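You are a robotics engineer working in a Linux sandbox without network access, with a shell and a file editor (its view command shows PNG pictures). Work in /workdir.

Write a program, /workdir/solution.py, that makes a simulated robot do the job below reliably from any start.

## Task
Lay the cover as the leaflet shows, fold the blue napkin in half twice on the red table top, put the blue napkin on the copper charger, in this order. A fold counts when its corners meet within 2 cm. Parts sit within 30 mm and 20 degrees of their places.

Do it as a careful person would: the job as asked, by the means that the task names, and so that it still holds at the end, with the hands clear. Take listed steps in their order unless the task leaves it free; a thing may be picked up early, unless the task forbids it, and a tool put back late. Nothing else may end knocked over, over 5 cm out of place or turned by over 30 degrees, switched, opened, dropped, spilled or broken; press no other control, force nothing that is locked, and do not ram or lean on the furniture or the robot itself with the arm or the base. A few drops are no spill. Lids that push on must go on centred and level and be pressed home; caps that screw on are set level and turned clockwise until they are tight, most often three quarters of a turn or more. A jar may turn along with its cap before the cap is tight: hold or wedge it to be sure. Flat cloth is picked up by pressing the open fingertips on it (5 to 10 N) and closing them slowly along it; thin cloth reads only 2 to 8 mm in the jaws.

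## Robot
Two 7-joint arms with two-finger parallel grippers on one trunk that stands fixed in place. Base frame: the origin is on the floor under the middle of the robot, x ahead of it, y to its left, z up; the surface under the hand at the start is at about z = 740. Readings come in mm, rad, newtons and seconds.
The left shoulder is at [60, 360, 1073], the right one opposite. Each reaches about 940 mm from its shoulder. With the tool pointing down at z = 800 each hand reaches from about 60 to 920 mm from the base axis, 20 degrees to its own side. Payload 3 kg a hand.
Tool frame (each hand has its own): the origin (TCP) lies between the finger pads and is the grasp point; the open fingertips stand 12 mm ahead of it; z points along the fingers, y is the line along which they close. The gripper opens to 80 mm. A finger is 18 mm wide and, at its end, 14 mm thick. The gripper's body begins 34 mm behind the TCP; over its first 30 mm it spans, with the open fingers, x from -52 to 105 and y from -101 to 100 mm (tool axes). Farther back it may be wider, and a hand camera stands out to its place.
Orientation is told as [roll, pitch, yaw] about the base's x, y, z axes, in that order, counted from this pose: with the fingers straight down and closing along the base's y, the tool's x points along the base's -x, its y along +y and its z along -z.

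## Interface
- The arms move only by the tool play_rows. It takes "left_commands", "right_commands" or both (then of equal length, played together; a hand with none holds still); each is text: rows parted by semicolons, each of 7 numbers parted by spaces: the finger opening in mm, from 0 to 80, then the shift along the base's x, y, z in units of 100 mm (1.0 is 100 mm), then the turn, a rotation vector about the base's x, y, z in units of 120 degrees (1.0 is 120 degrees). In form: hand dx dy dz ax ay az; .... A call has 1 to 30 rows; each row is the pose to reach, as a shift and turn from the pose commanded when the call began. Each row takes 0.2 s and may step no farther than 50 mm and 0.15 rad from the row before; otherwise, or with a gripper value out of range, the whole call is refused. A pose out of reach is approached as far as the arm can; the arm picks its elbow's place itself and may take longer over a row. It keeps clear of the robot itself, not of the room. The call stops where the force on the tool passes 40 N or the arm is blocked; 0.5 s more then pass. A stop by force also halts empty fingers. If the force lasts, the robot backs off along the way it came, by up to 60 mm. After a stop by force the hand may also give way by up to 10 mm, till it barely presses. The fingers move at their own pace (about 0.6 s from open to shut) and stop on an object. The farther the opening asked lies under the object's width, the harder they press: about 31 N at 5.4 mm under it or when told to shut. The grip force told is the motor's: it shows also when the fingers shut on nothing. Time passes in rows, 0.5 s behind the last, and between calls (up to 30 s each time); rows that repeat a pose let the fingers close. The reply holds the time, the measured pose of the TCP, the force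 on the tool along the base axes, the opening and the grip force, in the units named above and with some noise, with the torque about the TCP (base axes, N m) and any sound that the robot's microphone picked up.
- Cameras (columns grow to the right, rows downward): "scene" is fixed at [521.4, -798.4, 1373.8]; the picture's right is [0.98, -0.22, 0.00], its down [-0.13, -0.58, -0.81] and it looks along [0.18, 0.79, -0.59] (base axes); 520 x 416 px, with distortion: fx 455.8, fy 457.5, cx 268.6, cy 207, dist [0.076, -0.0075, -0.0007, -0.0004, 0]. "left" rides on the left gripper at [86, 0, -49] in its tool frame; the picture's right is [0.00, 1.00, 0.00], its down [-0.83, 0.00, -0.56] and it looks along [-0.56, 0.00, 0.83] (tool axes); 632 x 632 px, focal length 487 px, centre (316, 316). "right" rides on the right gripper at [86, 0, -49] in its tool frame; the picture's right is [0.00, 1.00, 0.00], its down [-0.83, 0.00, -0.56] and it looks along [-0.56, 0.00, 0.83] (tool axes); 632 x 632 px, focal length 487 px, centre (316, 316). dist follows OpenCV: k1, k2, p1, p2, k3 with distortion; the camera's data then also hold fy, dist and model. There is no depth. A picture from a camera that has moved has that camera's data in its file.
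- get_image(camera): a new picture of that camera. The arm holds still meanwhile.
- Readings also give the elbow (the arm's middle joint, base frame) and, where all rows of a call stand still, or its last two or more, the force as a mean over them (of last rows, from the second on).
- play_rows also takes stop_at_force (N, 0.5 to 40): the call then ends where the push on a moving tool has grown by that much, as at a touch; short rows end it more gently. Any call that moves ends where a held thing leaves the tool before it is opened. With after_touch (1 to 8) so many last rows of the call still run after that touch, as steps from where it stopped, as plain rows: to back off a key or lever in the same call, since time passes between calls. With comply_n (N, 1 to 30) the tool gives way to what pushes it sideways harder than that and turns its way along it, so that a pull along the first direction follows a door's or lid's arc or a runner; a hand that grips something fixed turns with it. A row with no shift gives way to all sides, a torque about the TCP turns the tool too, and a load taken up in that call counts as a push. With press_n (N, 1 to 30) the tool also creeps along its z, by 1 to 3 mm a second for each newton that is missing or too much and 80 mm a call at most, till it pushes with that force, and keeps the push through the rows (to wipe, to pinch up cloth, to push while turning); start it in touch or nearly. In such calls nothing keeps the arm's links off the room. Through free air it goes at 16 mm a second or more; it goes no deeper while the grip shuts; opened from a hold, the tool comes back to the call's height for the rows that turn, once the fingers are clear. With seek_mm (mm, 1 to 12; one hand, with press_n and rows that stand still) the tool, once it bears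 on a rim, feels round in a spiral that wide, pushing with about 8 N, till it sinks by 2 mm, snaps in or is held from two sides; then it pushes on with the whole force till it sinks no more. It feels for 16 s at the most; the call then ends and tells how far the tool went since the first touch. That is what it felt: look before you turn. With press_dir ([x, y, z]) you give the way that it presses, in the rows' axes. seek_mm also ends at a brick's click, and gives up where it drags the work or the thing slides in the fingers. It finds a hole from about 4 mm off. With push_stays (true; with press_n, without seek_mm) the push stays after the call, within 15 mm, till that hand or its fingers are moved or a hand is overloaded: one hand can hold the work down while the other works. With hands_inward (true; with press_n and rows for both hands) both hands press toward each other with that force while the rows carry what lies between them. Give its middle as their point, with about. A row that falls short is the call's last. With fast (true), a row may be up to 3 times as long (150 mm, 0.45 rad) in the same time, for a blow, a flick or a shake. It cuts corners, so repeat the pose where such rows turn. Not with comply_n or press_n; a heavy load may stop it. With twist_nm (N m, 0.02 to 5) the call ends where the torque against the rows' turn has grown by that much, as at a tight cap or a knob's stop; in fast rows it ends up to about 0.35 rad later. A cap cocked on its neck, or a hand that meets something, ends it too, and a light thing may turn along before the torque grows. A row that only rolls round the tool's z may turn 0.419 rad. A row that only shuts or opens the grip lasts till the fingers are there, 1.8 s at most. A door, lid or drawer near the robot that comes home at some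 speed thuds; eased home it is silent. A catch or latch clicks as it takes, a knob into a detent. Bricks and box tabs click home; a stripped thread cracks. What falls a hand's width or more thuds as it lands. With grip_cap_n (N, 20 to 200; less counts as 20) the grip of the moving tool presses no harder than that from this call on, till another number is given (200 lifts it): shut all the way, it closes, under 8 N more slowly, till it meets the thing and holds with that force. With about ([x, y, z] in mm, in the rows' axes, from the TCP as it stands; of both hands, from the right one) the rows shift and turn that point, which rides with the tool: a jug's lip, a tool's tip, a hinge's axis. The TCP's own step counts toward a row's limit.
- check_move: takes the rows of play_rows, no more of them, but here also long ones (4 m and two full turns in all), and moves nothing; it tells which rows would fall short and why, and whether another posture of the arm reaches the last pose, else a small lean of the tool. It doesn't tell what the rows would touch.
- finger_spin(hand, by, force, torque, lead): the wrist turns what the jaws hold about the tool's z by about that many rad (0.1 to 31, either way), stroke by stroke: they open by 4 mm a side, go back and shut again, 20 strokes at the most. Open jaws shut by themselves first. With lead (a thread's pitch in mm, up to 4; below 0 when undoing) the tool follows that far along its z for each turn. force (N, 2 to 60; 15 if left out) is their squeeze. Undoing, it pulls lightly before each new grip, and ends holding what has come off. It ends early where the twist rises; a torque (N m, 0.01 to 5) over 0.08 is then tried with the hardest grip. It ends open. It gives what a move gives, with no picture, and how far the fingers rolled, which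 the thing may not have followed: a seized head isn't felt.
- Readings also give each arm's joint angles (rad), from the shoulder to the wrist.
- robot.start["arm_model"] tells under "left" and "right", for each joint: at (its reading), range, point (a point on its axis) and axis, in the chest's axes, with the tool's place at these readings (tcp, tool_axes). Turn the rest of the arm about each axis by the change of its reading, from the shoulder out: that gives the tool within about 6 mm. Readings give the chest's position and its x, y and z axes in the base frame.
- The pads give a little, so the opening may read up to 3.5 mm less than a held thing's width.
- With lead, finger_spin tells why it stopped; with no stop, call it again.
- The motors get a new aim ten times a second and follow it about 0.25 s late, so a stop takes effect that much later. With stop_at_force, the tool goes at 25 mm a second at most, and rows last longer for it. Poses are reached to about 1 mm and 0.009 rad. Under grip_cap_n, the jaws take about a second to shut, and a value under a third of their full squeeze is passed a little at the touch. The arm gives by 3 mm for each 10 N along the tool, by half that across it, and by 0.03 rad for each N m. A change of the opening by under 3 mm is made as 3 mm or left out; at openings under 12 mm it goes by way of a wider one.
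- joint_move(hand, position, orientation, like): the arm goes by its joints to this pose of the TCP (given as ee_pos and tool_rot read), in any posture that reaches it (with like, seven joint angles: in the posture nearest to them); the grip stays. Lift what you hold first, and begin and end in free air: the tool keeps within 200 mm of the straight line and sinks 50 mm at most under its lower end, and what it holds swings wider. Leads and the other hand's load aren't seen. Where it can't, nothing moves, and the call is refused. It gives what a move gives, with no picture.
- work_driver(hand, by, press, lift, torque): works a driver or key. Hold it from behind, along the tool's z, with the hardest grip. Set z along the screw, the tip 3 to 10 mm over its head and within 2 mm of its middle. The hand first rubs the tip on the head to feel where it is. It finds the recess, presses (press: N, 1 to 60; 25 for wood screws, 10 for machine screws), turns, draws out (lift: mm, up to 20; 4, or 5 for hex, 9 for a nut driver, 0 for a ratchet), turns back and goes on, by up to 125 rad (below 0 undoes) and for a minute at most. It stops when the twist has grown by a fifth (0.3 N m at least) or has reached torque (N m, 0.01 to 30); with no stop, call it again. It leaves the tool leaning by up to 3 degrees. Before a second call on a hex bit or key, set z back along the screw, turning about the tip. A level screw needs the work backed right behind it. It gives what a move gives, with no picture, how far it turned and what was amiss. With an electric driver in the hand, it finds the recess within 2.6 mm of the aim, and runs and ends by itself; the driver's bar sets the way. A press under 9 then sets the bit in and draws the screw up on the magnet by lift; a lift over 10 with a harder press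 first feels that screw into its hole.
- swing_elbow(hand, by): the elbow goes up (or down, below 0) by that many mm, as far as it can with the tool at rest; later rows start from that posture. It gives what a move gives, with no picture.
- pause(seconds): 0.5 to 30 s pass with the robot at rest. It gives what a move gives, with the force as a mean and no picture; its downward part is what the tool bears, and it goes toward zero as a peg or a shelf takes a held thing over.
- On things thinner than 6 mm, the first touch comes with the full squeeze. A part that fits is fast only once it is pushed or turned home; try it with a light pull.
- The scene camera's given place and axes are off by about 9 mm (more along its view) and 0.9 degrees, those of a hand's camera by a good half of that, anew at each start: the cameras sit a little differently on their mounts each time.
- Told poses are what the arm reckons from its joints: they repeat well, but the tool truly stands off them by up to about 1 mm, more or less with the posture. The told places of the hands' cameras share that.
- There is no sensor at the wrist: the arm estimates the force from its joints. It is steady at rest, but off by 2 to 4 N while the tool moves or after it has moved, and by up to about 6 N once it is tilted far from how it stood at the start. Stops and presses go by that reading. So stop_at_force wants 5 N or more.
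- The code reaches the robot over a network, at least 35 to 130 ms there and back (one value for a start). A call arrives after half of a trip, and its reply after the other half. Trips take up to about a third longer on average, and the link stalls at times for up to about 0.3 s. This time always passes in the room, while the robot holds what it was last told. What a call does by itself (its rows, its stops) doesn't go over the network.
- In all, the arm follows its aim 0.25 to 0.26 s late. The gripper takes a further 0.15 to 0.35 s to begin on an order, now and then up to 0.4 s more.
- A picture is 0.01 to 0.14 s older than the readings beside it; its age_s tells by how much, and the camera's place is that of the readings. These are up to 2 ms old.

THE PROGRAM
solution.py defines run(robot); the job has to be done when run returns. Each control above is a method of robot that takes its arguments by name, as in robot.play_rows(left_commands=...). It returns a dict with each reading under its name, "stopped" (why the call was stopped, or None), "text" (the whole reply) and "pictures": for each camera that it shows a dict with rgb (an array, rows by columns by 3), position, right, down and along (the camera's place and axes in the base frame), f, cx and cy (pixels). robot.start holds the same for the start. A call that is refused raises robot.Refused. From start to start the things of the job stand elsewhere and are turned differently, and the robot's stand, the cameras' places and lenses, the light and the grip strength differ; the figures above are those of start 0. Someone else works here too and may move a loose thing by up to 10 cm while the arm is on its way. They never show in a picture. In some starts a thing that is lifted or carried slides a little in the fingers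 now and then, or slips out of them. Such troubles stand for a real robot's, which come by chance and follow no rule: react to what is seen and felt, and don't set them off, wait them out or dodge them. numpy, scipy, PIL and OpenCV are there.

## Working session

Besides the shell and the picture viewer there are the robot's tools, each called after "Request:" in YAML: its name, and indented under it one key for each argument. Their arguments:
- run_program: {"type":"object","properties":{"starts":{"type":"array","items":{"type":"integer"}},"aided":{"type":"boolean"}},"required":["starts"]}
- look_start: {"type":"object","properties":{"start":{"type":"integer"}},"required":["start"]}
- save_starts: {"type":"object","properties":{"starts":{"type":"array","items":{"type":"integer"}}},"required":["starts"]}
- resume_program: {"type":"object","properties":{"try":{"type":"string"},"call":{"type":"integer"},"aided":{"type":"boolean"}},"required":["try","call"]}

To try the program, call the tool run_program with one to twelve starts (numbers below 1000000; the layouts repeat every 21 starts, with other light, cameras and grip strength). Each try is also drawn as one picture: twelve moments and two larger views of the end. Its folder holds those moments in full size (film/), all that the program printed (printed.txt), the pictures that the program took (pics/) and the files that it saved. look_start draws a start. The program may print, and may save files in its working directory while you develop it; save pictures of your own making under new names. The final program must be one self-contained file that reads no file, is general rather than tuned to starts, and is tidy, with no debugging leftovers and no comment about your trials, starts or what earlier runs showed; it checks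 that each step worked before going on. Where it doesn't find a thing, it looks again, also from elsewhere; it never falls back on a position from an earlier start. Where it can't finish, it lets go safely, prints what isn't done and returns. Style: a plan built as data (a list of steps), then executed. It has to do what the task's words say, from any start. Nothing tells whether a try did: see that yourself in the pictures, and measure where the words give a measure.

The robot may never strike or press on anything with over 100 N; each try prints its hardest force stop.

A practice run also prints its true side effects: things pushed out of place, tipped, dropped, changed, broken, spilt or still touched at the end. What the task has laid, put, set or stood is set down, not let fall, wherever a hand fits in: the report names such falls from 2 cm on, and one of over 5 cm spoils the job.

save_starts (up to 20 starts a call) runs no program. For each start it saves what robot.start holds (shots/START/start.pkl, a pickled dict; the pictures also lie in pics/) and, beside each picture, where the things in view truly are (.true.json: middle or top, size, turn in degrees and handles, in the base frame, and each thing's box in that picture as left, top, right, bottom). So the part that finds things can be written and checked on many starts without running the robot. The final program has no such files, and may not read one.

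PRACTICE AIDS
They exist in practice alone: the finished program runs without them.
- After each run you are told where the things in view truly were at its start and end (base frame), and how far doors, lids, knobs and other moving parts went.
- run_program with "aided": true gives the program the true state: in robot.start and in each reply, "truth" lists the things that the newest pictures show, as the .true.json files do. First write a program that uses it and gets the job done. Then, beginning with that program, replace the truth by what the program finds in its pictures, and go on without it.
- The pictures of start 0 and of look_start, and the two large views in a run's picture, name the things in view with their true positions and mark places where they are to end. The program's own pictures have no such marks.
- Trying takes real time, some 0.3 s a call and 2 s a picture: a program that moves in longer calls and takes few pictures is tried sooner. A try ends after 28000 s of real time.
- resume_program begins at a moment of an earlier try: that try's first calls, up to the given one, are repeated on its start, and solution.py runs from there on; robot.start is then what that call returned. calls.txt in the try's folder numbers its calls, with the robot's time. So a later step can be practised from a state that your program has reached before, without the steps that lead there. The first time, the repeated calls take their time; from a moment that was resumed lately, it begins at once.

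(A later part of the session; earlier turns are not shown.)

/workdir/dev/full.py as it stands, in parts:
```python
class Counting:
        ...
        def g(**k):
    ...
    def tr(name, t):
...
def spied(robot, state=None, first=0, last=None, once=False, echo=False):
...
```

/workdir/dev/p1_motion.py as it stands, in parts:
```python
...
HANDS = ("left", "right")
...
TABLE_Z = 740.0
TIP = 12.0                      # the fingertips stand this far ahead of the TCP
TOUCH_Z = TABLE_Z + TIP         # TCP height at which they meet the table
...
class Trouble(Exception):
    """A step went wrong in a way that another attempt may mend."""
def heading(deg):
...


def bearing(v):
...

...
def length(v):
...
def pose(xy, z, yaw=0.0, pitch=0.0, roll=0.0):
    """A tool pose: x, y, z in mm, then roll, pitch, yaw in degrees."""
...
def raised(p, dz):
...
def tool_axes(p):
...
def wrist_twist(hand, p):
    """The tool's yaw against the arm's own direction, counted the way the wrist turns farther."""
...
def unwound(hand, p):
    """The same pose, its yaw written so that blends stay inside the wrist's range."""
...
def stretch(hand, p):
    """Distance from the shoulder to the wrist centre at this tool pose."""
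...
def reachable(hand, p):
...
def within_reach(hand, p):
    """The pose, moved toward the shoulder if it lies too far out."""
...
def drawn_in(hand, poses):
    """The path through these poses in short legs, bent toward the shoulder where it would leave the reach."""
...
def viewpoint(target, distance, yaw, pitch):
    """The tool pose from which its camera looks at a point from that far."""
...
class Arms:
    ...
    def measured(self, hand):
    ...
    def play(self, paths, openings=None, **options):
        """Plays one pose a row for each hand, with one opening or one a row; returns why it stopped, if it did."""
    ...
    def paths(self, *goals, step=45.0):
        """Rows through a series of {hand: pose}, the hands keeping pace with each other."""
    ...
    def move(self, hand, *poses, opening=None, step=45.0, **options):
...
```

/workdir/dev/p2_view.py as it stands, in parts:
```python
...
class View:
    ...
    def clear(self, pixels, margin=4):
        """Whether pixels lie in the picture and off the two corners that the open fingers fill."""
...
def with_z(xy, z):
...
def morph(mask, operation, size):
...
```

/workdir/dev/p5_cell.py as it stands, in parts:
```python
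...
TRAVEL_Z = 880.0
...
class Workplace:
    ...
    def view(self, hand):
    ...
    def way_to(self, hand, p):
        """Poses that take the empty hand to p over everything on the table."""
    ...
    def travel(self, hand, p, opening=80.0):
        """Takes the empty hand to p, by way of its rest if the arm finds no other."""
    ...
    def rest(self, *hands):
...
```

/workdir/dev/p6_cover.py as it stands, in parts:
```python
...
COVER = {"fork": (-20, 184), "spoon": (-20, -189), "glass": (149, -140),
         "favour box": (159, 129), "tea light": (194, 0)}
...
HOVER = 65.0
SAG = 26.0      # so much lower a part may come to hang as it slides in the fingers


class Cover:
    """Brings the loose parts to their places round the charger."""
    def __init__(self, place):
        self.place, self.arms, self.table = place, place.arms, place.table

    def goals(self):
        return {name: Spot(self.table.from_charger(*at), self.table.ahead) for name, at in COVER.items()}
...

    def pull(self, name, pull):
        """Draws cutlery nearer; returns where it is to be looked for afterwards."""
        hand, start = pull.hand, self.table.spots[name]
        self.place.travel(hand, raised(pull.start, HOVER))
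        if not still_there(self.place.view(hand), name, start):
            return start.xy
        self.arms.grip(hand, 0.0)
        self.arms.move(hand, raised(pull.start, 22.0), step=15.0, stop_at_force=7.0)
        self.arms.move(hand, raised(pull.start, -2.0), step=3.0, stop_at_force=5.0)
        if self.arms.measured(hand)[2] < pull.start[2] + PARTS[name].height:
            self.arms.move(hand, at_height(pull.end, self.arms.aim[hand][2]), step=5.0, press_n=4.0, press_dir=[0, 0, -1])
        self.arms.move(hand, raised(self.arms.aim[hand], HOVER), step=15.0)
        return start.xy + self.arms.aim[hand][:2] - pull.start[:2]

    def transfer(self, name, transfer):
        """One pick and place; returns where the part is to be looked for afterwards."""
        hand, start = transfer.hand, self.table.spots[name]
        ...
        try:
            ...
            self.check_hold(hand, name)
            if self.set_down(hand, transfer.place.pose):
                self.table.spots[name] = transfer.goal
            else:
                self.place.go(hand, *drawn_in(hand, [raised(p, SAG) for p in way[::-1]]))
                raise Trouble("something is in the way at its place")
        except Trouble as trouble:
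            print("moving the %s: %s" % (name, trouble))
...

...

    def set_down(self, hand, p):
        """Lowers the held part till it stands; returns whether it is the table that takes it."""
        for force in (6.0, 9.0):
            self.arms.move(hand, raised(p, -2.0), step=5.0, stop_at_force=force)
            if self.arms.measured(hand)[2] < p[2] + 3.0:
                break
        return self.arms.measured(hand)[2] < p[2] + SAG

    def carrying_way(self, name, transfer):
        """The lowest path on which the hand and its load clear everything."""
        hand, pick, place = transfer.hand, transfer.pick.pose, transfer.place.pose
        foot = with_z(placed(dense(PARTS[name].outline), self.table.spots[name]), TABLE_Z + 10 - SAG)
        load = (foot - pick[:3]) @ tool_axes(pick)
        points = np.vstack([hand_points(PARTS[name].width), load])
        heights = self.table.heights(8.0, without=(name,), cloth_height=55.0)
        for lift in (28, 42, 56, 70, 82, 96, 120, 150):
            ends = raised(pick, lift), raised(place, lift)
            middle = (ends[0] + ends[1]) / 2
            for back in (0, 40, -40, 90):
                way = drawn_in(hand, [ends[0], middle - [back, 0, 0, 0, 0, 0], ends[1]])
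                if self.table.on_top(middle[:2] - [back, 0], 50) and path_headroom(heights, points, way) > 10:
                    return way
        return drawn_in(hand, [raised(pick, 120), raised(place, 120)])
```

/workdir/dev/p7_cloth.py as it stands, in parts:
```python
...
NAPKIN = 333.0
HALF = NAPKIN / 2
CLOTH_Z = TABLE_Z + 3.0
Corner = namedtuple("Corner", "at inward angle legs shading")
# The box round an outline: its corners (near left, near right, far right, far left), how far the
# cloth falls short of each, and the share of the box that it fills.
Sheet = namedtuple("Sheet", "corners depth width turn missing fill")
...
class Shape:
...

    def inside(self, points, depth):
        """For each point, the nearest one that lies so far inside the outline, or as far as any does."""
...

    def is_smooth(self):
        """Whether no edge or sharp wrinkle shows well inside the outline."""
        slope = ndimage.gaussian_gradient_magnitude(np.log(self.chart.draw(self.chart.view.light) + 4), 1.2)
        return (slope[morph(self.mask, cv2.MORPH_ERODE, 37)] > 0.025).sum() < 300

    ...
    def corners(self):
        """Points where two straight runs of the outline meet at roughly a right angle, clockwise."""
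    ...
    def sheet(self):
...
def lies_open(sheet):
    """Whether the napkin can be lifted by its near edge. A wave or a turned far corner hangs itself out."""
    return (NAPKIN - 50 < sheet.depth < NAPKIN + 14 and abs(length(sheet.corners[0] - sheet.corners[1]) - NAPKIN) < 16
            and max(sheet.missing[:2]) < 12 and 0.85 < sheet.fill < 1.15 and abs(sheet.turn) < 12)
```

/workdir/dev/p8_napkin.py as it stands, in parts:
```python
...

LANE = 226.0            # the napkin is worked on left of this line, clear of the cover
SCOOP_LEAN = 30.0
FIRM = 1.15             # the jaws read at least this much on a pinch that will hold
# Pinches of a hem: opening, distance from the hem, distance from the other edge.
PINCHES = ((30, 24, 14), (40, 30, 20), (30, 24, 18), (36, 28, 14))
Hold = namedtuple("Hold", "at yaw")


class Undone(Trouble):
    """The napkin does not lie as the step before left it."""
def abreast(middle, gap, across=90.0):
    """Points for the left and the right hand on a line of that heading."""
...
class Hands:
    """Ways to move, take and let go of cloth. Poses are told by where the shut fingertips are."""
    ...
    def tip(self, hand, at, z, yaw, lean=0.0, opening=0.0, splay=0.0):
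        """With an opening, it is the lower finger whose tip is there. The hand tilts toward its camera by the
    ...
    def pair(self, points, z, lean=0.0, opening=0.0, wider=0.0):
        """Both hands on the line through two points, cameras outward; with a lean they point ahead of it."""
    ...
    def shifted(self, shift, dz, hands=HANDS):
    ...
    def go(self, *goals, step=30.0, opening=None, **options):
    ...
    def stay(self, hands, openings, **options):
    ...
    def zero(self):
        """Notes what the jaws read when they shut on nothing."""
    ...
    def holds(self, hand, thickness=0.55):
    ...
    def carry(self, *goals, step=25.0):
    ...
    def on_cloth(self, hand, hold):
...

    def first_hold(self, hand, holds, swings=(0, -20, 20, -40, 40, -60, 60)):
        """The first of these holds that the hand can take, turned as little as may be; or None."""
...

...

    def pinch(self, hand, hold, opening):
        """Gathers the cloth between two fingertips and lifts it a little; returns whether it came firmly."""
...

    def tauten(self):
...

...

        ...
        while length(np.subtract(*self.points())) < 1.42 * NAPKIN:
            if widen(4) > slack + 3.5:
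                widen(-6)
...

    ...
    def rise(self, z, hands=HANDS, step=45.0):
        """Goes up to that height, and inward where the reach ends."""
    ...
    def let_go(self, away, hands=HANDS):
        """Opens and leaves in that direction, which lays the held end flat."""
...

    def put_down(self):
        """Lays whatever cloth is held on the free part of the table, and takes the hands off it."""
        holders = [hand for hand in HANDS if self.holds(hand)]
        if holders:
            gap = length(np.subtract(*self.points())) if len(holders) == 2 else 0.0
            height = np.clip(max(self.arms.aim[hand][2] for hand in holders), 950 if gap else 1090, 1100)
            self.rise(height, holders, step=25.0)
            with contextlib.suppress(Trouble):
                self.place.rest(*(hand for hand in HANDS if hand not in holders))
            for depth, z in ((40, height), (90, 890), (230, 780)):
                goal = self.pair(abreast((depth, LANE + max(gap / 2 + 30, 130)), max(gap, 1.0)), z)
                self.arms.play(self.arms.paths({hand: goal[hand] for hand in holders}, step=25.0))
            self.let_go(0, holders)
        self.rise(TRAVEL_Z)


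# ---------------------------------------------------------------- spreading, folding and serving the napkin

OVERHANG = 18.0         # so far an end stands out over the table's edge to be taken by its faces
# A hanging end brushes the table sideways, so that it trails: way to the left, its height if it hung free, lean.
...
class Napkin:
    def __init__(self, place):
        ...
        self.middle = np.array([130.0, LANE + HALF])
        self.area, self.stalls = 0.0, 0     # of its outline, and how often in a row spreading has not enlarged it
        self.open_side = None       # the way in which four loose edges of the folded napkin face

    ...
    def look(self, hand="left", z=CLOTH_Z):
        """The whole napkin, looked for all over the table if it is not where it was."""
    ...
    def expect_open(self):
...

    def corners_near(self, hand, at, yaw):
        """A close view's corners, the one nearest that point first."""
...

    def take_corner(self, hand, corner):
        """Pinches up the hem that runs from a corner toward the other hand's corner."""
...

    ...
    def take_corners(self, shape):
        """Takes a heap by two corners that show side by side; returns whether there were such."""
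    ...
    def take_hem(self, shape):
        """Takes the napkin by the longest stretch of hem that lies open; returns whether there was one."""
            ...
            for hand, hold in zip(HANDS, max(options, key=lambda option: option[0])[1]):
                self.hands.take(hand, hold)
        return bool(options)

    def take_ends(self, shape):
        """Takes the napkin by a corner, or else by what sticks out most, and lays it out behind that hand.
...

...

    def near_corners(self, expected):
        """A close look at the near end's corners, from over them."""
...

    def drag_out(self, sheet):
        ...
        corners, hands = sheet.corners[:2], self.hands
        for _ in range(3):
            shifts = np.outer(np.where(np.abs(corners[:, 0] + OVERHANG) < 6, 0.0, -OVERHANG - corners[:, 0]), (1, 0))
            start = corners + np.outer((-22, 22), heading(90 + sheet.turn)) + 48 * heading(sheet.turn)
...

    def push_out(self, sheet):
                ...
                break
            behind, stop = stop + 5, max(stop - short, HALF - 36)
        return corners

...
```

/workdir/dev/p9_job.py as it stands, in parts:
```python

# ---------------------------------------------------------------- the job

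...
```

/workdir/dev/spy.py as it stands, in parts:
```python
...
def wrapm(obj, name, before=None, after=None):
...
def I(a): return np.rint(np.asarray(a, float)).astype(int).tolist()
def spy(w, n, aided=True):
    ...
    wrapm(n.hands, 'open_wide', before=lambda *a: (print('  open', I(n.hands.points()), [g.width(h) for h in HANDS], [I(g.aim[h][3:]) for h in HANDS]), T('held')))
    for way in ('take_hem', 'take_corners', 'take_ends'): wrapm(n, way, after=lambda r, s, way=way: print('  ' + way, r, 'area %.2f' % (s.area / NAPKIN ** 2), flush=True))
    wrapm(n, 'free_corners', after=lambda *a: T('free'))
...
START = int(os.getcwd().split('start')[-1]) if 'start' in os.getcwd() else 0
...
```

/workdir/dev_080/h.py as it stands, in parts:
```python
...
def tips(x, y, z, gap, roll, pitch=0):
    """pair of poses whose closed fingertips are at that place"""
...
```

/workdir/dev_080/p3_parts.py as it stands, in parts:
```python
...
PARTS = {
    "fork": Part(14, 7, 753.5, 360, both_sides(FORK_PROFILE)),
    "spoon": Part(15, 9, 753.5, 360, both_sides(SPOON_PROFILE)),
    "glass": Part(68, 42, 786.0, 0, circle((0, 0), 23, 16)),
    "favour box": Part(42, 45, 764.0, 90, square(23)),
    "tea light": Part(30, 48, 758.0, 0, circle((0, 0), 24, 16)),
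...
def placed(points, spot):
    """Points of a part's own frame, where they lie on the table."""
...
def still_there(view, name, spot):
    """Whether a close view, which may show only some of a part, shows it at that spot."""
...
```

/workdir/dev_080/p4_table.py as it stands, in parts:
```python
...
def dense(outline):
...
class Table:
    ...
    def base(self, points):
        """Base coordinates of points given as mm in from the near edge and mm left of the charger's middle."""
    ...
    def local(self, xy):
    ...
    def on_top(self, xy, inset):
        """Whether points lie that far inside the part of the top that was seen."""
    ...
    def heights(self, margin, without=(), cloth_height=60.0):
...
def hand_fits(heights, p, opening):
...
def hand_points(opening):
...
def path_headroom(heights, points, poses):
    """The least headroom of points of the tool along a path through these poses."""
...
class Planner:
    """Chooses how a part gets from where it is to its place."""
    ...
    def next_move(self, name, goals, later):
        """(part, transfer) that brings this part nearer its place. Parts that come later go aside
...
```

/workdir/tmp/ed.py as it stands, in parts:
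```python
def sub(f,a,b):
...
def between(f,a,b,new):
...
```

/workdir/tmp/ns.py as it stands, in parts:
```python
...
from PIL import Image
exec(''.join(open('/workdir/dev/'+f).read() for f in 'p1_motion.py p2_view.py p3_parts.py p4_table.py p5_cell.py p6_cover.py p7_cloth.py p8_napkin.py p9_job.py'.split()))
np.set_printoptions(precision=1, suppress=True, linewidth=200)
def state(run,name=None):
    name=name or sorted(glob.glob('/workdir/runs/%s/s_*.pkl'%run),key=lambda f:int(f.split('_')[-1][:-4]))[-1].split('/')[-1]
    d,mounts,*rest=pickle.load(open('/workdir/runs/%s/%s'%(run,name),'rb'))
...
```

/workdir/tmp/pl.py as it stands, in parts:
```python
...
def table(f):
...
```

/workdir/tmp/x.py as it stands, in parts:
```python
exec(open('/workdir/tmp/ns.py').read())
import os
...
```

```bash
cd /workdir && for r in runs/080_* runs/083_* runs/084_*; do echo "## $r"; awk '/^== 11/{f=1} /^== 12/{f=0} f' $r/log.txt | grep -E "end |before|widths|put the" | cut -c1-150 | head -8; done 2>/dev/null | head -120
```

```text
## runs/080_start3001
## runs/080_start3006
## runs/080_start3010
## runs/080_start3017
== 11 put the napkin on the charger  call 315 T 584
    end [-27, 532] expected [-18, 541]
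    end [-24, 385] expected [-18, 389]
    T 613 before [[-22, 381, -10], [-20, 385, -13], [-24, 415, 15], [-22, 404, 21]] open 0.24 top 21 sides [38, 5, 41, 12] max 42
   widths [3.5, 5.2]
## runs/080_start3018
## runs/080_start3020
## runs/083_start3001
== 11 put the napkin on the charger  call 329 T 602
    end [-27, 431] expected [-18, 439]
    end [-21, 271] expected [-18, 272]
    T 634 before [[-17, 266, -13], [-15, 269, -13], [-21, 268, -6], [-20, 266, -5]] open 0.26 top 13 sides [8, 3, 9, 2] max 9
   widths [5.0, 3.1]
## runs/083_start3002
## runs/083_start3003
== 11 put the napkin on the charger  call 352 T 622
    end [-19, 437] expected [-18, 437]
    end [-23, 272] expected [-18, 270]
    T 649 before [[-14, 270, -2], [-17, 276, -4], [-20, 278, 1], [-15, 275, 2]] open 0.25 top 22 sides [6, 7, 6, 5] max 10
   widths [3.5, 3.2]
## runs/083_start3010
## runs/083_start3017
== 11 put the napkin on the charger  call 330 T 605
    end [-27, 543] expected [-18, 545]
    end [-14, 377] expected [-18, 375]
    T 632 before [[-3, 375, 1], [-12, 381, -1], [-15, 378, 2], [-9, 378, 3]] open 0.26 top 23 sides [7, 11, 5, 6] max 12
   widths [2.4, 5.2]
## runs/083_start3020
== 11 put the napkin on the charger  call 313 T 567
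    end [-24, 531] expected [-18, 533]
    end [-20, 374] expected [-18, 367]
    T 593 before [[-12, 369, -1], [-13, 374, -1], [-20, 374, 3], [-18, 371, 3]] open 0.26 top 18 sides [7, 5, 8, 3] max 10
   widths [4.0, 3.6]
## runs/084_start3010
== 11 put the napkin on the charger  call 355 T 649
    end [-27, 411] expected [-18, 417]
    end [-18, 246] expected [-18, 251]
    T 679 before [[-15, 241, -8], [-17, 245, -10], [-18, 244, -1], [-16, 243, -1]] open 0.25 top 20 sides [7, 4, 9, 2] max 9
   widths [3.2, 3.0]
## runs/084_start4001
== 11 put the napkin on the charger  call 342 T 646
    end [-26, 411] expected [-18, 420]
    end [-20, 250] expected [-18, 253]
    T 676 before [[-16, 244, -5], [-18, 249, -7], [-19, 248, 0], [-17, 248, 0]] open 0.25 top 19 sides [6, 5, 7, 2] max 7
   widths [3.3, 3.1]
## runs/084_start4002
== 11 put the napkin on the charger  call 347 T 646
    end [-8, 415] expected [-18, 423]
    end [-10, 254] expected [-18, 258]
    end [-27, 413] expected [-18, 415]
    end [-26, 252] expected [-18, 254]
    T 698 before [[-16, 247, -22], [-15, 251, -22], [-28, 252, -4], [-22, 252, -17]] open 0.25 top 13 sides [9, 4, 22, 14] max 22
   widths [6.6, 2.6]
put the napkin on the charger: the napkin measures 181 by 164 mm, not 166 by 166
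## runs/084_start4003
== 11 put the napkin on the charger  call 342 T 616
    end [-26, 418] expected [-18, 421]
    end [-19, 263] expected [-18, 254]
    T 646 before [[-16, 257, -11], [-17, 261, -12], [-21, 260, 5], [-17, 257, -2]] open 0.25 top 20 sides [9, 4, 17, 8] max 17
   widths [4.5, 3.4]
put the napkin on the charger: the napkin's top layers do not lie flat
## runs/084_start4004
## runs/084_start4005
== 11 put the napkin on the charger  call 328 T 616
    end [-13, 417] expected [-18, 421]
    end [-16, 255] expected [-18, 253]
    end [-22, 417] expected [-18, 417]
    end [-22, 256] expected [-18, 255]
    T 668 before [[-17, 256, -19], [-18, 262, -19], [-22, 259, -9], [-21, 258, -11]] open 0.26 top 18 sides [9, 6, 11, 2] max 11
   widths [3.6, 3.4]
## runs/084_start4006
## runs/084_start4007
## runs/084_start4008
== 11 put the napkin on the charger  call 340 T 601
    end [-26, 418] expected [-18, 424]
    end [-17, 259] expected [-18, 256]
    T 630 before [[-12, 257, -2], [-14, 258, -3], [-16, 257, 2], [-14, 259, 2]] open 0.26 top 19 sides [4, 2, 5, 2] max 5
   widths [3.7, 3.1]
## runs/084_start4009
```

```bash
cd /workdir && cp -r dev dev_084 && cat > tmp/e.py <<'EOF'
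exec(open('tmp/ed.py').read())
sub('p6_cover.py','''SAG = 26.0      # so much lower a part may come to hang as it slides in the fingers

''','''LIFTS = (30, 40, 52, 64, 80, 96, 110, 130, 150)
# Detours of a carried part: how far it is drawn toward the robot at the start, the middle and the end of its way.
DETOURS = ((0, 0, 0), (0, 40, 0), (0, -40, 0), (0, 90, 0), (70, 70, 70), (130, 130, 130))


def sag(name):
    """So much lower a part may come to hang as it slides in the fingers."""
    return PARTS[name].height - (PARTS[name].grip_z - TOUCH_Z)

''')
sub('p6_cover.py','''        self.place, self.arms, self.table = place, place.arms, place.table
''','''        self.place, self.arms, self.table = place, place.arms, place.table
        self.doubted = {}
''')
sub('p6_cover.py','''    def pull(self, name, pull):''','''    def has_moved(self, hand, name):
        """Whether the view from over a part fails to show it, unless a closer look has just refuted such a doubt."""
        spot, doubted = self.table.spots[name], self.doubted.pop(name, math.inf)
        if length(doubted - spot.xy) > 10 and not still_there(self.place.view(hand), name, spot):
            self.doubted[name] = spot.xy
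        return name in self.doubted

    def pull(self, name, pull):''')
sub('p6_cover.py','''        self.place.travel(hand, raised(pull.start, HOVER))
        if not still_there(self.place.view(hand), name, start):''','''        self.place.travel(hand, raised(pull.start, HOVER))
        if self.has_moved(hand, name):''')
sub('p6_cover.py','''        if not still_there(self.place.view(hand), name, start):
            return start.xy
        try:''','''        if self.has_moved(hand, name):
            return start.xy
        try:''')
sub('p6_cover.py','''            if self.set_down(hand, transfer.place.pose):
                self.table.spots[name] = transfer.goal
            else:
                self.place.go(hand, *drawn_in(hand, [raised(p, SAG) for p in way[::-1]]))
                raise Trouble("something is in the way at its place")
''','''            if self.set_down(hand, transfer.place.pose) > sag(name) + 3.0:
                self.place.go(hand, *way[::-1])
                raise Trouble("something is in the way at its place")
            self.table.spots[name] = transfer.goal
''')
between('p6_cover.py','    def set_down(',None,'''    def set_down(self, hand, p):
        """Lowers the held part till it stands; returns how far above p that is."""
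        for force in (6.0, 9.0):
            self.arms.move(hand, raised(p, -2.0), step=5.0, stop_at_force=force)
            if self.arms.measured(hand)[2] < p[2] + 3.0:
                break
        return self.arms.measured(hand)[2] - p[2]

    def carrying_way(self, name, transfer):
        """The lowest path on which the hand and its load clear everything, or else the one that comes nearest to it."""
        hand, pick, place = transfer.hand, transfer.pick.pose, transfer.place.pose
        foot = with_z(placed(dense(PARTS[name].outline), self.table.spots[name]), TABLE_Z - sag(name))
        bodies = ((hand_points(PARTS[name].width), 8.0, 10.0), ((foot - pick[:3]) @ tool_axes(pick), 12.0, 4.0))
        maps = [self.table.heights(margin, without=(name,), cloth_height=55.0) for _, margin, _ in bodies]
        options = []
        for lift, detour in itertools.product(LIFTS, DETOURS):
            line = np.linspace(raised(pick, lift), raised(place, lift), 3)
            bends = line - np.outer(detour, (1, 0, 0, 0, 0, 0))
            if self.table.on_top(bends[np.flatnonzero(detour), :2], 50).all():
                way = drawn_in(hand, [line[0], *bends, line[2]])
                room = min(path_headroom(heights, points, way) - gap for heights, (points, _, gap) in zip(maps, bodies))
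                options.append((room, way))
                if room > 0:
                    break
        return max(options, key=lambda option: option[0])[1]
''')
sub('p7_cloth.py','''> 0.025).sum() < 300''','''> 0.05).sum() < 150''')
sub('p7_cloth.py','''0.85 < sheet.fill < 1.15 and abs(sheet.turn) < 12)''','''0.85 < sheet.fill < 1.15 and abs(sheet.turn) < 12
            and sheet.corners[1, 1] > LANE - 20)''')
sub('p7_cloth.py','''CLOTH_Z = TABLE_Z + 3.0
''','''CLOTH_Z = TABLE_Z + 3.0
LANE = 226.0            # the napkin is worked on left of this line, clear of the cover
''')
sub('p8_napkin.py','''LANE = 226.0            # the napkin is worked on left of this line, clear of the cover
''','')
sub('p8_napkin.py','''        for _ in range(3):
            p = hands.tip("left", (behind + 24''','''        for _ in range(4):
            p = hands.tip("left", (behind + 24''')
sub('p8_napkin.py','max(stop - short, HALF - 36)','max(stop - 0.55 * short, HALF - 36)')
EOF
python3 tmp/e.py && grep -n "taut\|pinch" runs/08[034]_*/log.txt | cut -c1-130 | head -90
```

```text
runs/080_start3001/log.txt:19:  pinch left True 2.2 0.0
runs/080_start3001/log.txt:21:  pinch right False 39.8 0.0
runs/080_start3001/log.txt:23:  pinch right True 2.2 0.0
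runs/080_start3001/log.txt:24:  taut 295 [[100, 540], [100, 245]]
runs/080_start3001/log.txt:39:  taut 281 [[80, 537], [80, 256]]
runs/080_start3006/log.txt:24:  pinch left True 1.9 0.0
runs/080_start3006/log.txt:26:  pinch right True 1.5 0.0
runs/080_start3006/log.txt:27:  taut 291 [[100, 538], [100, 247]]
runs/080_start3006/log.txt:42:  taut 276 [[80, 549], [80, 273]]
runs/080_start3010/log.txt:20:  pinch left True 2.3 0.0
runs/080_start3010/log.txt:22:  pinch right False 40.5 0.0
runs/080_start3010/log.txt:24:  pinch right True 2.3 0.0
runs/080_start3010/log.txt:25:  taut 299 [[100, 542], [100, 243]]
runs/080_start3010/log.txt:41:  taut 280 [[80, 539], [80, 259]]
runs/080_start3017/log.txt:19:  pinch left True 2.1 0.0
runs/080_start3017/log.txt:21:  pinch right False 39.9 0.0
runs/080_start3017/log.txt:23:  pinch right True 2.4 0.0
runs/080_start3017/log.txt:24:  taut 295 [[100, 540], [100, 245]]
runs/080_start3017/log.txt:39:  taut 285 [[80, 532], [80, 248]]
runs/080_start3020/log.txt:22:  pinch left True 2.0 0.0
runs/080_start3020/log.txt:24:  pinch right True 2.0 0.0
runs/080_start3020/log.txt:25:  taut 307 [[100, 546], [100, 239]]
runs/080_start3020/log.txt:40:  taut 275 [[80, 553], [80, 279]]
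runs/083_start3001/log.txt:20:  pinch left True [295, 370, -120] 2.2 0.0
runs/083_start3001/log.txt:23:  pinch right False [159, 260, 75] 40.0 0.0
runs/083_start3001/log.txt:25:  pinch right True [155, 264, 63] 2.2 0.0
runs/083_start3001/log.txt:27:  taut 297 [[100, 541], [100, 244]]
runs/083_start3001/log.txt:42:  taut 282 [[80, 540], [80, 258]]
runs/083_start3002/log.txt:26:  pinch left True [296, 374, -118] 2.3 0.0
runs/083_start3002/log.txt:28:  pinch right False [157, 257, 74] 39.7 0.0
runs/083_start3002/log.txt:30:  pinch right True [164, 259, 67] 2.3 0.0
runs/083_start3002/log.txt:32:  taut 305 [[100, 545], [100, 240]]
runs/083_start3003/log.txt:20:  pinch left True [295, 375, -118] 2.4 0.0
runs/083_start3003/log.txt:22:  pinch right False [158, 257, 74] 40.0 0.0
runs/083_start3003/log.txt:24:  pinch right True [150, 262, 72] 2.4 0.0
runs/083_start3003/log.txt:26:  taut 304 [[100, 544], [100, 241]]
runs/083_start3003/log.txt:41:  taut 281 [[80, 544], [80, 263]]
runs/083_start3010/log.txt:20:  pinch left True [297, 372, -120] 1.6 0.0
runs/083_start3010/log.txt:22:  pinch right False [159, 257, 74] 39.8 0.0
runs/083_start3010/log.txt:24:  pinch right True [163, 264, 66] 2.3 0.0
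runs/083_start3010/log.txt:26:  taut 287 [[100, 536], [100, 249]]
runs/083_start3010/log.txt:42:  taut 282 [[80, 530], [80, 248]]
runs/083_start3017/log.txt:20:  pinch left True [295, 372, -118] 2.1 0.0
runs/083_start3017/log.txt:22:  pinch right False [159, 256, 72] 39.9 0.0
runs/083_start3017/log.txt:24:  pinch right True [150, 263, 63] 2.4 0.0
runs/083_start3017/log.txt:26:  taut 299 [[100, 542], [100, 243]]
runs/083_start3017/log.txt:41:  taut 281 [[80, 543], [80, 262]]
runs/083_start3020/log.txt:20:  pinch left True [291, 370, -116] 2.3 0.0
runs/083_start3020/log.txt:22:  pinch right True [163, 262, 75] 2.0 0.0
runs/083_start3020/log.txt:24:  taut 307 [[100, 546], [100, 239]]
runs/083_start3020/log.txt:39:  taut 273 [[80, 546], [80, 273]]
runs/084_start3010/log.txt:22:  pinch left True [297, 374, -119] 2.3 0.0
runs/084_start3010/log.txt:24:  pinch right False [160, 259, 76] 39.8 0.0
runs/084_start3010/log.txt:26:  pinch right True [160, 266, 63] 2.3 0.0
runs/084_start3010/log.txt:28:  taut 301 [[100, 543], [100, 242]]
runs/084_start3010/log.txt:44:  taut 288 [[80, 548], [80, 260]]
runs/084_start4001/log.txt:20:  pinch left False [294, 368, -121] 40.0 0.0
runs/084_start4001/log.txt:22:  pinch left True [279, 377, -119] 2.2 0.0
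runs/084_start4001/log.txt:24:  pinch right False [157, 262, 75] 40.0 0.0
runs/084_start4001/log.txt:26:  pinch right True [172, 263, 71] 2.2 0.0
runs/084_start4001/log.txt:28:  taut 299 [[100, 542], [100, 243]]
runs/084_start4001/log.txt:43:  taut 279 [[80, 544], [80, 264]]
runs/084_start4002/log.txt:23:  pinch left True [294, 369, -120] 1.8 0.0
runs/084_start4002/log.txt:25:  pinch right False [157, 258, 74] 40.0 0.0
runs/084_start4002/log.txt:27:  pinch right True [160, 265, 65] 1.9 0.0
runs/084_start4002/log.txt:29:  taut 281 [[100, 533], [100, 252]]
runs/084_start4002/log.txt:44:  taut 281 [[80, 530], [80, 249]]
runs/084_start4003/log.txt:21:  pinch left True [293, 369, -117] 2.2 0.0
runs/084_start4003/log.txt:23:  pinch right False [164, 262, 75] 40.3 0.0
runs/084_start4003/log.txt:25:  pinch right True [159, 274, 72] 2.2 0.0
runs/084_start4003/log.txt:27:  taut 295 [[100, 540], [100, 245]]
runs/084_start4003/log.txt:42:  taut 280 [[80, 528], [80, 248]]
runs/084_start4004/log.txt:20:  pinch left True [294, 371, -121] 1.8 0.0
runs/084_start4004/log.txt:22:  pinch right True [168, 265, 76] 2.2 0.0
runs/084_start4004/log.txt:24:  taut 295 [[100, 540], [100, 245]]
runs/084_start4004/log.txt:39:  taut 275 [[80, 546], [80, 270]]
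runs/084_start4005/log.txt:20:  pinch left True [293, 373, -118] 2.2 0.0
runs/084_start4005/log.txt:22:  pinch right True [158, 258, 75] 1.9 0.0
runs/084_start4005/log.txt:24:  taut 311 [[100, 548], [100, 237]]
runs/084_start4005/log.txt:40:  taut 285 [[80, 571], [80, 286]]
runs/084_start4006/log.txt:19:  pinch left True [294, 371, -119] 1.9 0.0
runs/084_start4006/log.txt:21:  pinch right False [159, 257, 74] 40.0 0.0
runs/084_start4006/log.txt:23:  pinch right True [153, 261, 73] 2.2 0.0
runs/084_start4008/log.txt:21:  pinch left True [292, 373, -118] 2.0 0.0
runs/084_start4008/log.txt:23:  pinch right True [162, 260, 74] 1.5 0.0
runs/084_start4008/log.txt:25:  taut 306 [[100, 545], [100, 240]]
runs/084_start4008/log.txt:40:  taut 277 [[80, 561], [80, 284]]
```

```bash
cd /workdir && cat > tmp/e.py <<'EOF'
exec(open('tmp/ed.py').read())
between('p7_cloth.py','    def inside(self','    def is_smooth','''    def tips(self, away_from):
        """Points where the outline sticks out, the one farthest from that point first."""
        hull = cv2.approxPolyDP(cv2.convexHull(self.outline.astype(np.float32)), 12.0, True)[:, 0]
        farthest = self.outline[np.linalg.norm(self.outline - away_from, axis=1).argmax()]
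        return [farthest, *sorted(hull, key=lambda at: -length(at - away_from))]

    def holds_behind(self, tip):
        """Holds in the middle of the cloth, ever farther behind a tip of the outline."""
        points = self.table.local(self.chart.points[self.mask])
        reach = np.linalg.norm(points - tip, axis=1)
        middles = [points[np.abs(reach - depth) < 4].mean(axis=0) for depth in (40, 48, 58, 72)]
        return [Hold(at, bearing(at - tip)) for at in middles]

''')
sub('p7_cloth.py','''Corner = namedtuple("Corner", "at inward angle legs shading")
''','''Corner = namedtuple("Corner", "at inward angle legs shading")
Hold = namedtuple("Hold", "at yaw")
''')
sub('p8_napkin.py','''PINCHES = ((30, 24, 14), (40, 30, 20), (30, 24, 18), (36, 28, 14))
Hold = namedtuple("Hold", "at yaw")
''','''PINCHES = ((40, 30, 20), (30, 24, 14), (40, 27, 22), (46, 32, 18))
SWINGS = (0, -20, 20, -40, 40, -60, 60)
HANG_Z = TABLE_Z + 480.0        # from this height the napkin hangs free even by a corner
''')
between('p8_napkin.py','    def first_hold(','    def pinch(','''    def first_hold(self, hand, holds, swings=SWINGS):
        """The first of these holds that the hand can take, turned as little as may be; or None."""
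        heights = self.table.heights(8.0, cloth_height=0.0)
        for hold, swing in itertools.product(holds, swings):
            hold = Hold(hold.at, hold.yaw + swing)
            p = self.on_cloth(hand, hold)
            if hold.at[0] > 26 and reachable(hand, p) and hand_fits(heights, p, 46.0):
                return hold
        return None

    def take(self, hand, holds, swings=SWINGS):
        """Pinches the cloth at the first of these holds, and at the next ones if it does not come."""
        for first, opening in enumerate((40, 52, 46)):
            hold = self.first_hold(hand, holds[first:] + holds[:first], swings)
            if hold and self.pinch(hand, hold, opening):
                return
        raise Trouble("the %s hand did not get hold of the napkin" % hand)

''')
sub('p8_napkin.py','slack + 3.5','slack + 2.6')
between('p8_napkin.py','    def put_down(','# ------','''    def put_down(self):
        """Lays whatever cloth is held on the free part of the table, and takes the hands off it."""
        holders = [hand for hand in HANDS if self.holds(hand)]
        if holders:
            gap = length(np.subtract(*self.points())) if len(holders) == 2 else 0.0
            height = np.clip(self.arms.aim[holders[0]][2], 950, 1100) if gap else HANG_Z
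            with contextlib.suppress(Trouble):
                self.place.rest(*(hand for hand in HANDS if hand not in holders))
            self.rise(height, holders, step=25.0)
            for depth, z in ((40, height), (90, 890), (230, 780)):
                goal = self.pair(abreast((depth, LANE + max(gap / 2 + 30, 130)), max(gap, 1.0)), z)
                self.arms.play(self.arms.paths({hand: within_reach(hand, goal[hand]) for hand in holders}, step=25.0))
            self.let_go(0, holders)
        self.rise(TRAVEL_Z)


''')
sub('p8_napkin.py','''OVERHANG = 18.0 ''','''TAIL, TRAIL = np.array([40.0, LANE + 20]), 57.0     # a trailed napkin lies from this point on, in this direction
OVERHANG = 18.0 ''')
sub('p8_napkin.py','''        self.area, self.stalls = 0.0, 0     # of its outline, and how often in a row spreading has not enlarged it
''','''        self.untouched = True
        self.hem_tries = 0          # how often in a row it has been spread by a hem
''')
between('p8_napkin.py','    def corners_near(','    def take_corner(','''    def glance(self, hand, at, yaw, distance, pitches=(22, 12, 0, -12, -22)):
        """The napkin round that point, while the other hand stays where it is."""
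        target = with_z(self.table.base(at), CLOTH_Z)
        for swing, pitch in itertools.product((0, -25, 25), pitches):
            p = unwound(hand, viewpoint(target, distance, yaw + swing + self.table.ahead, pitch))
            if reachable(hand, p):
                self.place.go(hand, *self.place.way_to(hand, p), opening=80.0)
                return self.shape(hand)
        raise Trouble("the %s hand does not reach the napkin" % hand)

    def corners_near(self, hand, at, yaw):
        """A close view's corners, the one nearest that point first."""
        corners = self.glance(hand, at, yaw, 230, (10, 0, -12, -22)).corners()
        return sorted(corners, key=lambda corner: length(corner.at - at))

''')
sub('p8_napkin.py','self.hands.take(hand, hold)','self.hands.take(hand, [hold])')
between('p8_napkin.py','    def take_ends(','    def near_corners(','''    def take_diagonal(self, shape):
        """Trails the napkin behind the left hand, so that a corner comes last, and takes it anew by that one
        till it trails at its full length. The right hand then takes the opposite corner."""
        hands, head = self.hands, TAIL + 440 * heading(TRAIL)
        swings = [swing + half for swing in SWINGS[:5] for half in (0, 180)]
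        for _ in range(4):
            self.place.rest("right")
            options = (shape.holds_behind(tip) for tip in shape.tips(head))
            hands.take("left", next((holds for holds in options if hands.first_hold("left", holds, swings)), []), swings)
            hands.rise(HANG_Z + TIP, ["left"], step=25.0)
            hands.carry(*({"left": hands.tip("left", at, z, TRAIL + 180)}
                          for at, z in ((TAIL, HANG_Z), (TAIL, HANG_Z - 35), (head, TABLE_Z + 48))))
            shape = self.glance("right", TAIL + 130 * heading(TRAIL), 40, 400)
            tail = shape.tips(head)[0]
            if length(tail - head) > 385:
                return hands.take("right", shape.holds_behind(tail))
            hands.let_go(TRAIL, ["left"])
        raise Trouble("the napkin does not trail by a corner")

    def take_apex(self):
        """The napkin lies as a triangle between the hands: the left one changes to the apex of its upper half."""
        hands, ends = self.hands, self.hands.points()
        hands.let_go(0, ["left"])
        outline = self.glance("left", ends.mean(axis=0) - (140, 0), 0, 430).outline
        apex = outline[outline[:, 0] < outline[:, 0].min() + 12].mean(axis=0)
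        if ends[0, 0] - apex[0] < 180:
            raise Trouble("the napkin does not lie as a triangle")
        hands.take("left", [Hold(apex + (depth, 0), -45) for depth in (86, 96, 108)])

    def lay_out(self):
        """Hangs the napkin between the hands and draws it up over the table's edge, which smooths it."""
        hands, gap = self.hands, length(np.subtract(*self.hands.points()))

        def stance(depth, z, lean=0.0):
            return hands.pair(abreast((depth, LANE + max(HALF, gap / 2 + 30)), gap), z, lean)

        hands.carry({hand: within_reach(hand, p) for hand, p in hands.shifted((0, 0), 100).items()}, stance(100, 1065))
        gap = hands.tauten() - 14
        hands.carry(stance(-40, 1065), stance(-40, 890), stance(20, 820), stance(160, 808))
        hands.carry(stance(287, 808, 28), stance(305, 779, 28), step=18.0)
        self.middle = np.array([10 + HALF, LANE + HALF])

    def spread(self):
        """Lays the napkin out by two corners side by side, however it has to get at them."""
        self.hands.zero()
        shape = self.look()
        if lies_open(shape.sheet()):
            return
        flat = shape.area > 0.6 * NAPKIN ** 2 and self.hem_tries < 2
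        untouched, self.untouched, self.hem_tries = self.untouched, False, self.hem_tries + 1 if flat else 0
        if not (flat and self.take_hem(shape) or untouched and self.take_corners(shape)):
            self.take_diagonal(shape)
            self.lay_out()
            self.take_apex()
        self.lay_out()
        self.hands.let_go(0)
        self.expect_open()

''')
sub('spy.py',"""    for way in ('take_hem', 'take_corners', 'take_ends'):""","""    def glanced(sh, h, at, yaw, d, *a):
        if d > 300: print('  glance', h, 'area %.2f' % (sh.area / NAPKIN ** 2), 'len', I(length(sh.tips(TAIL + 440 * heading(TRAIL))[0] - TAIL - 440 * heading(TRAIL))), I(sh.outline.min(axis=0)), flush=True); T('')
    wrapm(n, 'glance', after=glanced)
    forces = []
    wrapm(g, 'play', after=lambda *a, **k: forces.append(round(float((g.force('right') - g.force('left'))[1] / 2), 1)))
    wrapm(n.hands, 'tauten', before=lambda: forces.clear(), after=lambda r: print('  forces', forces[:2], forces[-7:]))
    for way in ('take_hem', 'take_corners', 'take_diagonal'):""")
EOF
python3 tmp/e.py && cat > dev/e19.py <<'EOF'


def run(robot):
    kind, state = START % 6, {'n': 0, 'done': False}
    tauten, plan_of = Hands.tauten, make_plan
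    def slipping(self):
        state['n'] += 1
        if not state['done'] and (kind, state['n']) in ((0, 1), (1, 1), (5, 2)):
            state['done'] = True
            hand = 'right' if kind == 1 else 'left'
            print('INJECT', hand)
            self.stay([hand], [25.0] * 4); self.stay([hand], [0.0] * 3)
        return tauten(self)
    Hands.tauten = slipping
    def planned(place):
        plan = plan_of(place)
        plan[6] = plan[6]._replace(attempts=4)
        def spoiled(i, step):
            def f():
                if state['done'] and i > 8 and kind in (2, 3, 4): return
                step.action()
                if not state['done'] and (kind, i) in ((2, 8), (3, 9), (4, 11)):
                    state['done'] = True
                    raise Undone('INJECT')
            return step._replace(action=f, attempts=2)
        plan[8:12] = [spoiled(i, plan[i]) for i in range(8, 12)]
        return plan
    globals()['make_plan'] = planned
    spied(robot)
EOF
./mk2.sh p9_job.py spy.py full.py e19.py && python3 - <<'EOF'
exec(open('/workdir/tmp/ns.py').read())
import time
for run in ('084_start4005','084_start4004','084_start4009'):
    t,m=state(run); print(run,t.charger,t.edge, 'top v range', t.local(t.points[morph(t.bare,cv2.MORPH_OPEN,9)])[:,1].max())
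    class P: pass
    p=P(); p.arms=None; p.table=t
    H=Hands(p); head=TAIL+440*heading(TRAIL)
    for at,z in ((TAIL,HANG_Z),(head,788)):
        q=H.tip('left',at,z,TRAIL+180); print(q,stretch('left',q),wrist_twist('left',q))
    for d in (50,100,130):
        print(d,H.first_hold('right',[Hold(TAIL+d*heading(TRAIL),TRAIL)]))
    for gap in (400,440):
      for dep,z,lean in ((100,1065,0),(-40,1065,0),(160,808,0),(287,808,28),(305,779,28)):
        print(gap,dep,[(round(stretch(h,q)),round(q[4])) for h,q in H.pair(abreast((dep,LANE+gap/2+30),gap),z,lean).items()],end=' ')
    print()
    t,m=state(run,sorted(glob.glob('/workdir/runs/%s/s_*.pkl'%run),key=lambda f:int(f.split('_')[-1][:-4]))[1].split('/')[-1])
    p.table=t; c=Cover(p)
    for name in COVER:
        try: mover,tr=Planner(t).next_move(name,c.goals(),list(COVER)[list(COVER).index(name)+1:])
        except Trouble as e: print(e); continue
        if isinstance(tr,Pull): continue
        t0=time.time(); way=c.carrying_way(mover,tr); print(mover,'lift',way[0][2]-tr.pick.pose[2],len(way),'%.1fs'%(time.time()-t0))
        t.spots[mover]=tr.goal
EOF
```

```text
2187 ../solution.py
084_start4005 [650.5 -70.5] -199.3538163744143 top v range 818.0535179279875
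[ 491.2  175.6 1232.     0.    -0.  -123. ] 528.3197304192072 99.87184418810597
[ 731.   544.5  800.     0.    -0.  -123. ] 611.5078537297283 138.39867962558117
50 Hold(at=array([ 67.2, 287.9]), yaw=57.0)
100 Hold(at=array([ 94.5, 329.9]), yaw=57.0)
130 Hold(at=array([110.8, 355. ]), yaw=57.0)
400 100 [(499, 0), (680, 0)] 400 -40 [(391, 0), (599, 0)] 400 160 [(510, 0), (689, 0)] 400 287 [(550, 0), (707, -6)] 400 305 [(573, 0), (708, -20)] 440 100 [(516, 0), (680, 0)] 440 -40 [(411, 0), (599, 0)] 440 160 [(526, 0), (689, 0)] 440 287 [(565, 0), (707, -6)] 440 305 [(587, 0), (708, -20)] 
fork lift 96.0 15 0.8s
glass lift 64.0 11 0.5s
favour box lift 52.0 27 0.4s
tea light lift 52.0 19 0.3s
084_start4004 [ 648.6 -268.9] -198.79400114601657 top v range 809.6740536523863
[ 487.8  -24.3 1232.     0.    -0.  -122.5] 609.2109904179933 80.58708729417481
[ 724.3  346.7  800.     0.    -0.  -122.5] 580.2079349098075 121.37746531202424
50 Hold(at=array([ 67.2, 287.9]), yaw=57.0)
100 Hold(at=array([ 94.5, 329.9]), yaw=57.0)
130 Hold(at=array([110.8, 355. ]), yaw=57.0)
400 100 [(450, 0), (552, 0)] 400 -40 [(333, 0), (454, 0)] 400 160 [(459, 0), (562, 0)] 400 287 [(504, 0), (598, 0)] 400 305 [(529, 0), (619, 0)] 440 100 [(453, 0), (552, 0)] 440 -40 [(336, 0), (454, 0)] 440 160 [(462, 0), (562, 0)] 440 287 [(507, 0), (598, 0)] 440 305 [(531, 0), (619, 0)] 
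tea light lift 30.0 9 0.1s
spoon lift 80.0 13 0.8s
glass lift 64.0 13 0.5s
favour box lift 40.0 9 0.2s
tea light lift 52.0 13 0.3s
084_start4009 [ 650.5 -170.8] -199.92788513445768 top v range 820.8178880162003
[ 490.6   75.2 1232.     0.    -0.  -123. ] 563.3689450008346 89.53230906915923
[ 730.3  444.2  800.     0.    -0.  -123. ] 591.3000793882071 130.16794298557784
50 Hold(at=array([ 67.2, 287.9]), yaw=57.0)
100 Hold(at=array([ 94.5, 329.9]), yaw=57.0)
130 Hold(at=array([110.8, 355. ]), yaw=57.0)
400 100 [(469, 0), (612, 0)] 400 -40 [(354, 0), (523, 0)] 400 160 [(479, 0), (622, 0)] 400 287 [(522, 0), (653, 0)] 400 305 [(546, 0), (673, 0)] 440 100 [(479, 0), (612, 0)] 440 -40 [(367, 0), (523, 0)] 440 160 [(489, 0), (622, 0)] 440 287 [(531, 0), (653, 0)] 440 305 [(555, 0), (673, 0)] 
fork lift 80.0 13 0.7s
spoon lift 80.0 15 0.6s
glass lift 80.0 11 0.5s
favour box lift 52.0 11 0.3s
tea light lift 52.0 11 0.4s
```

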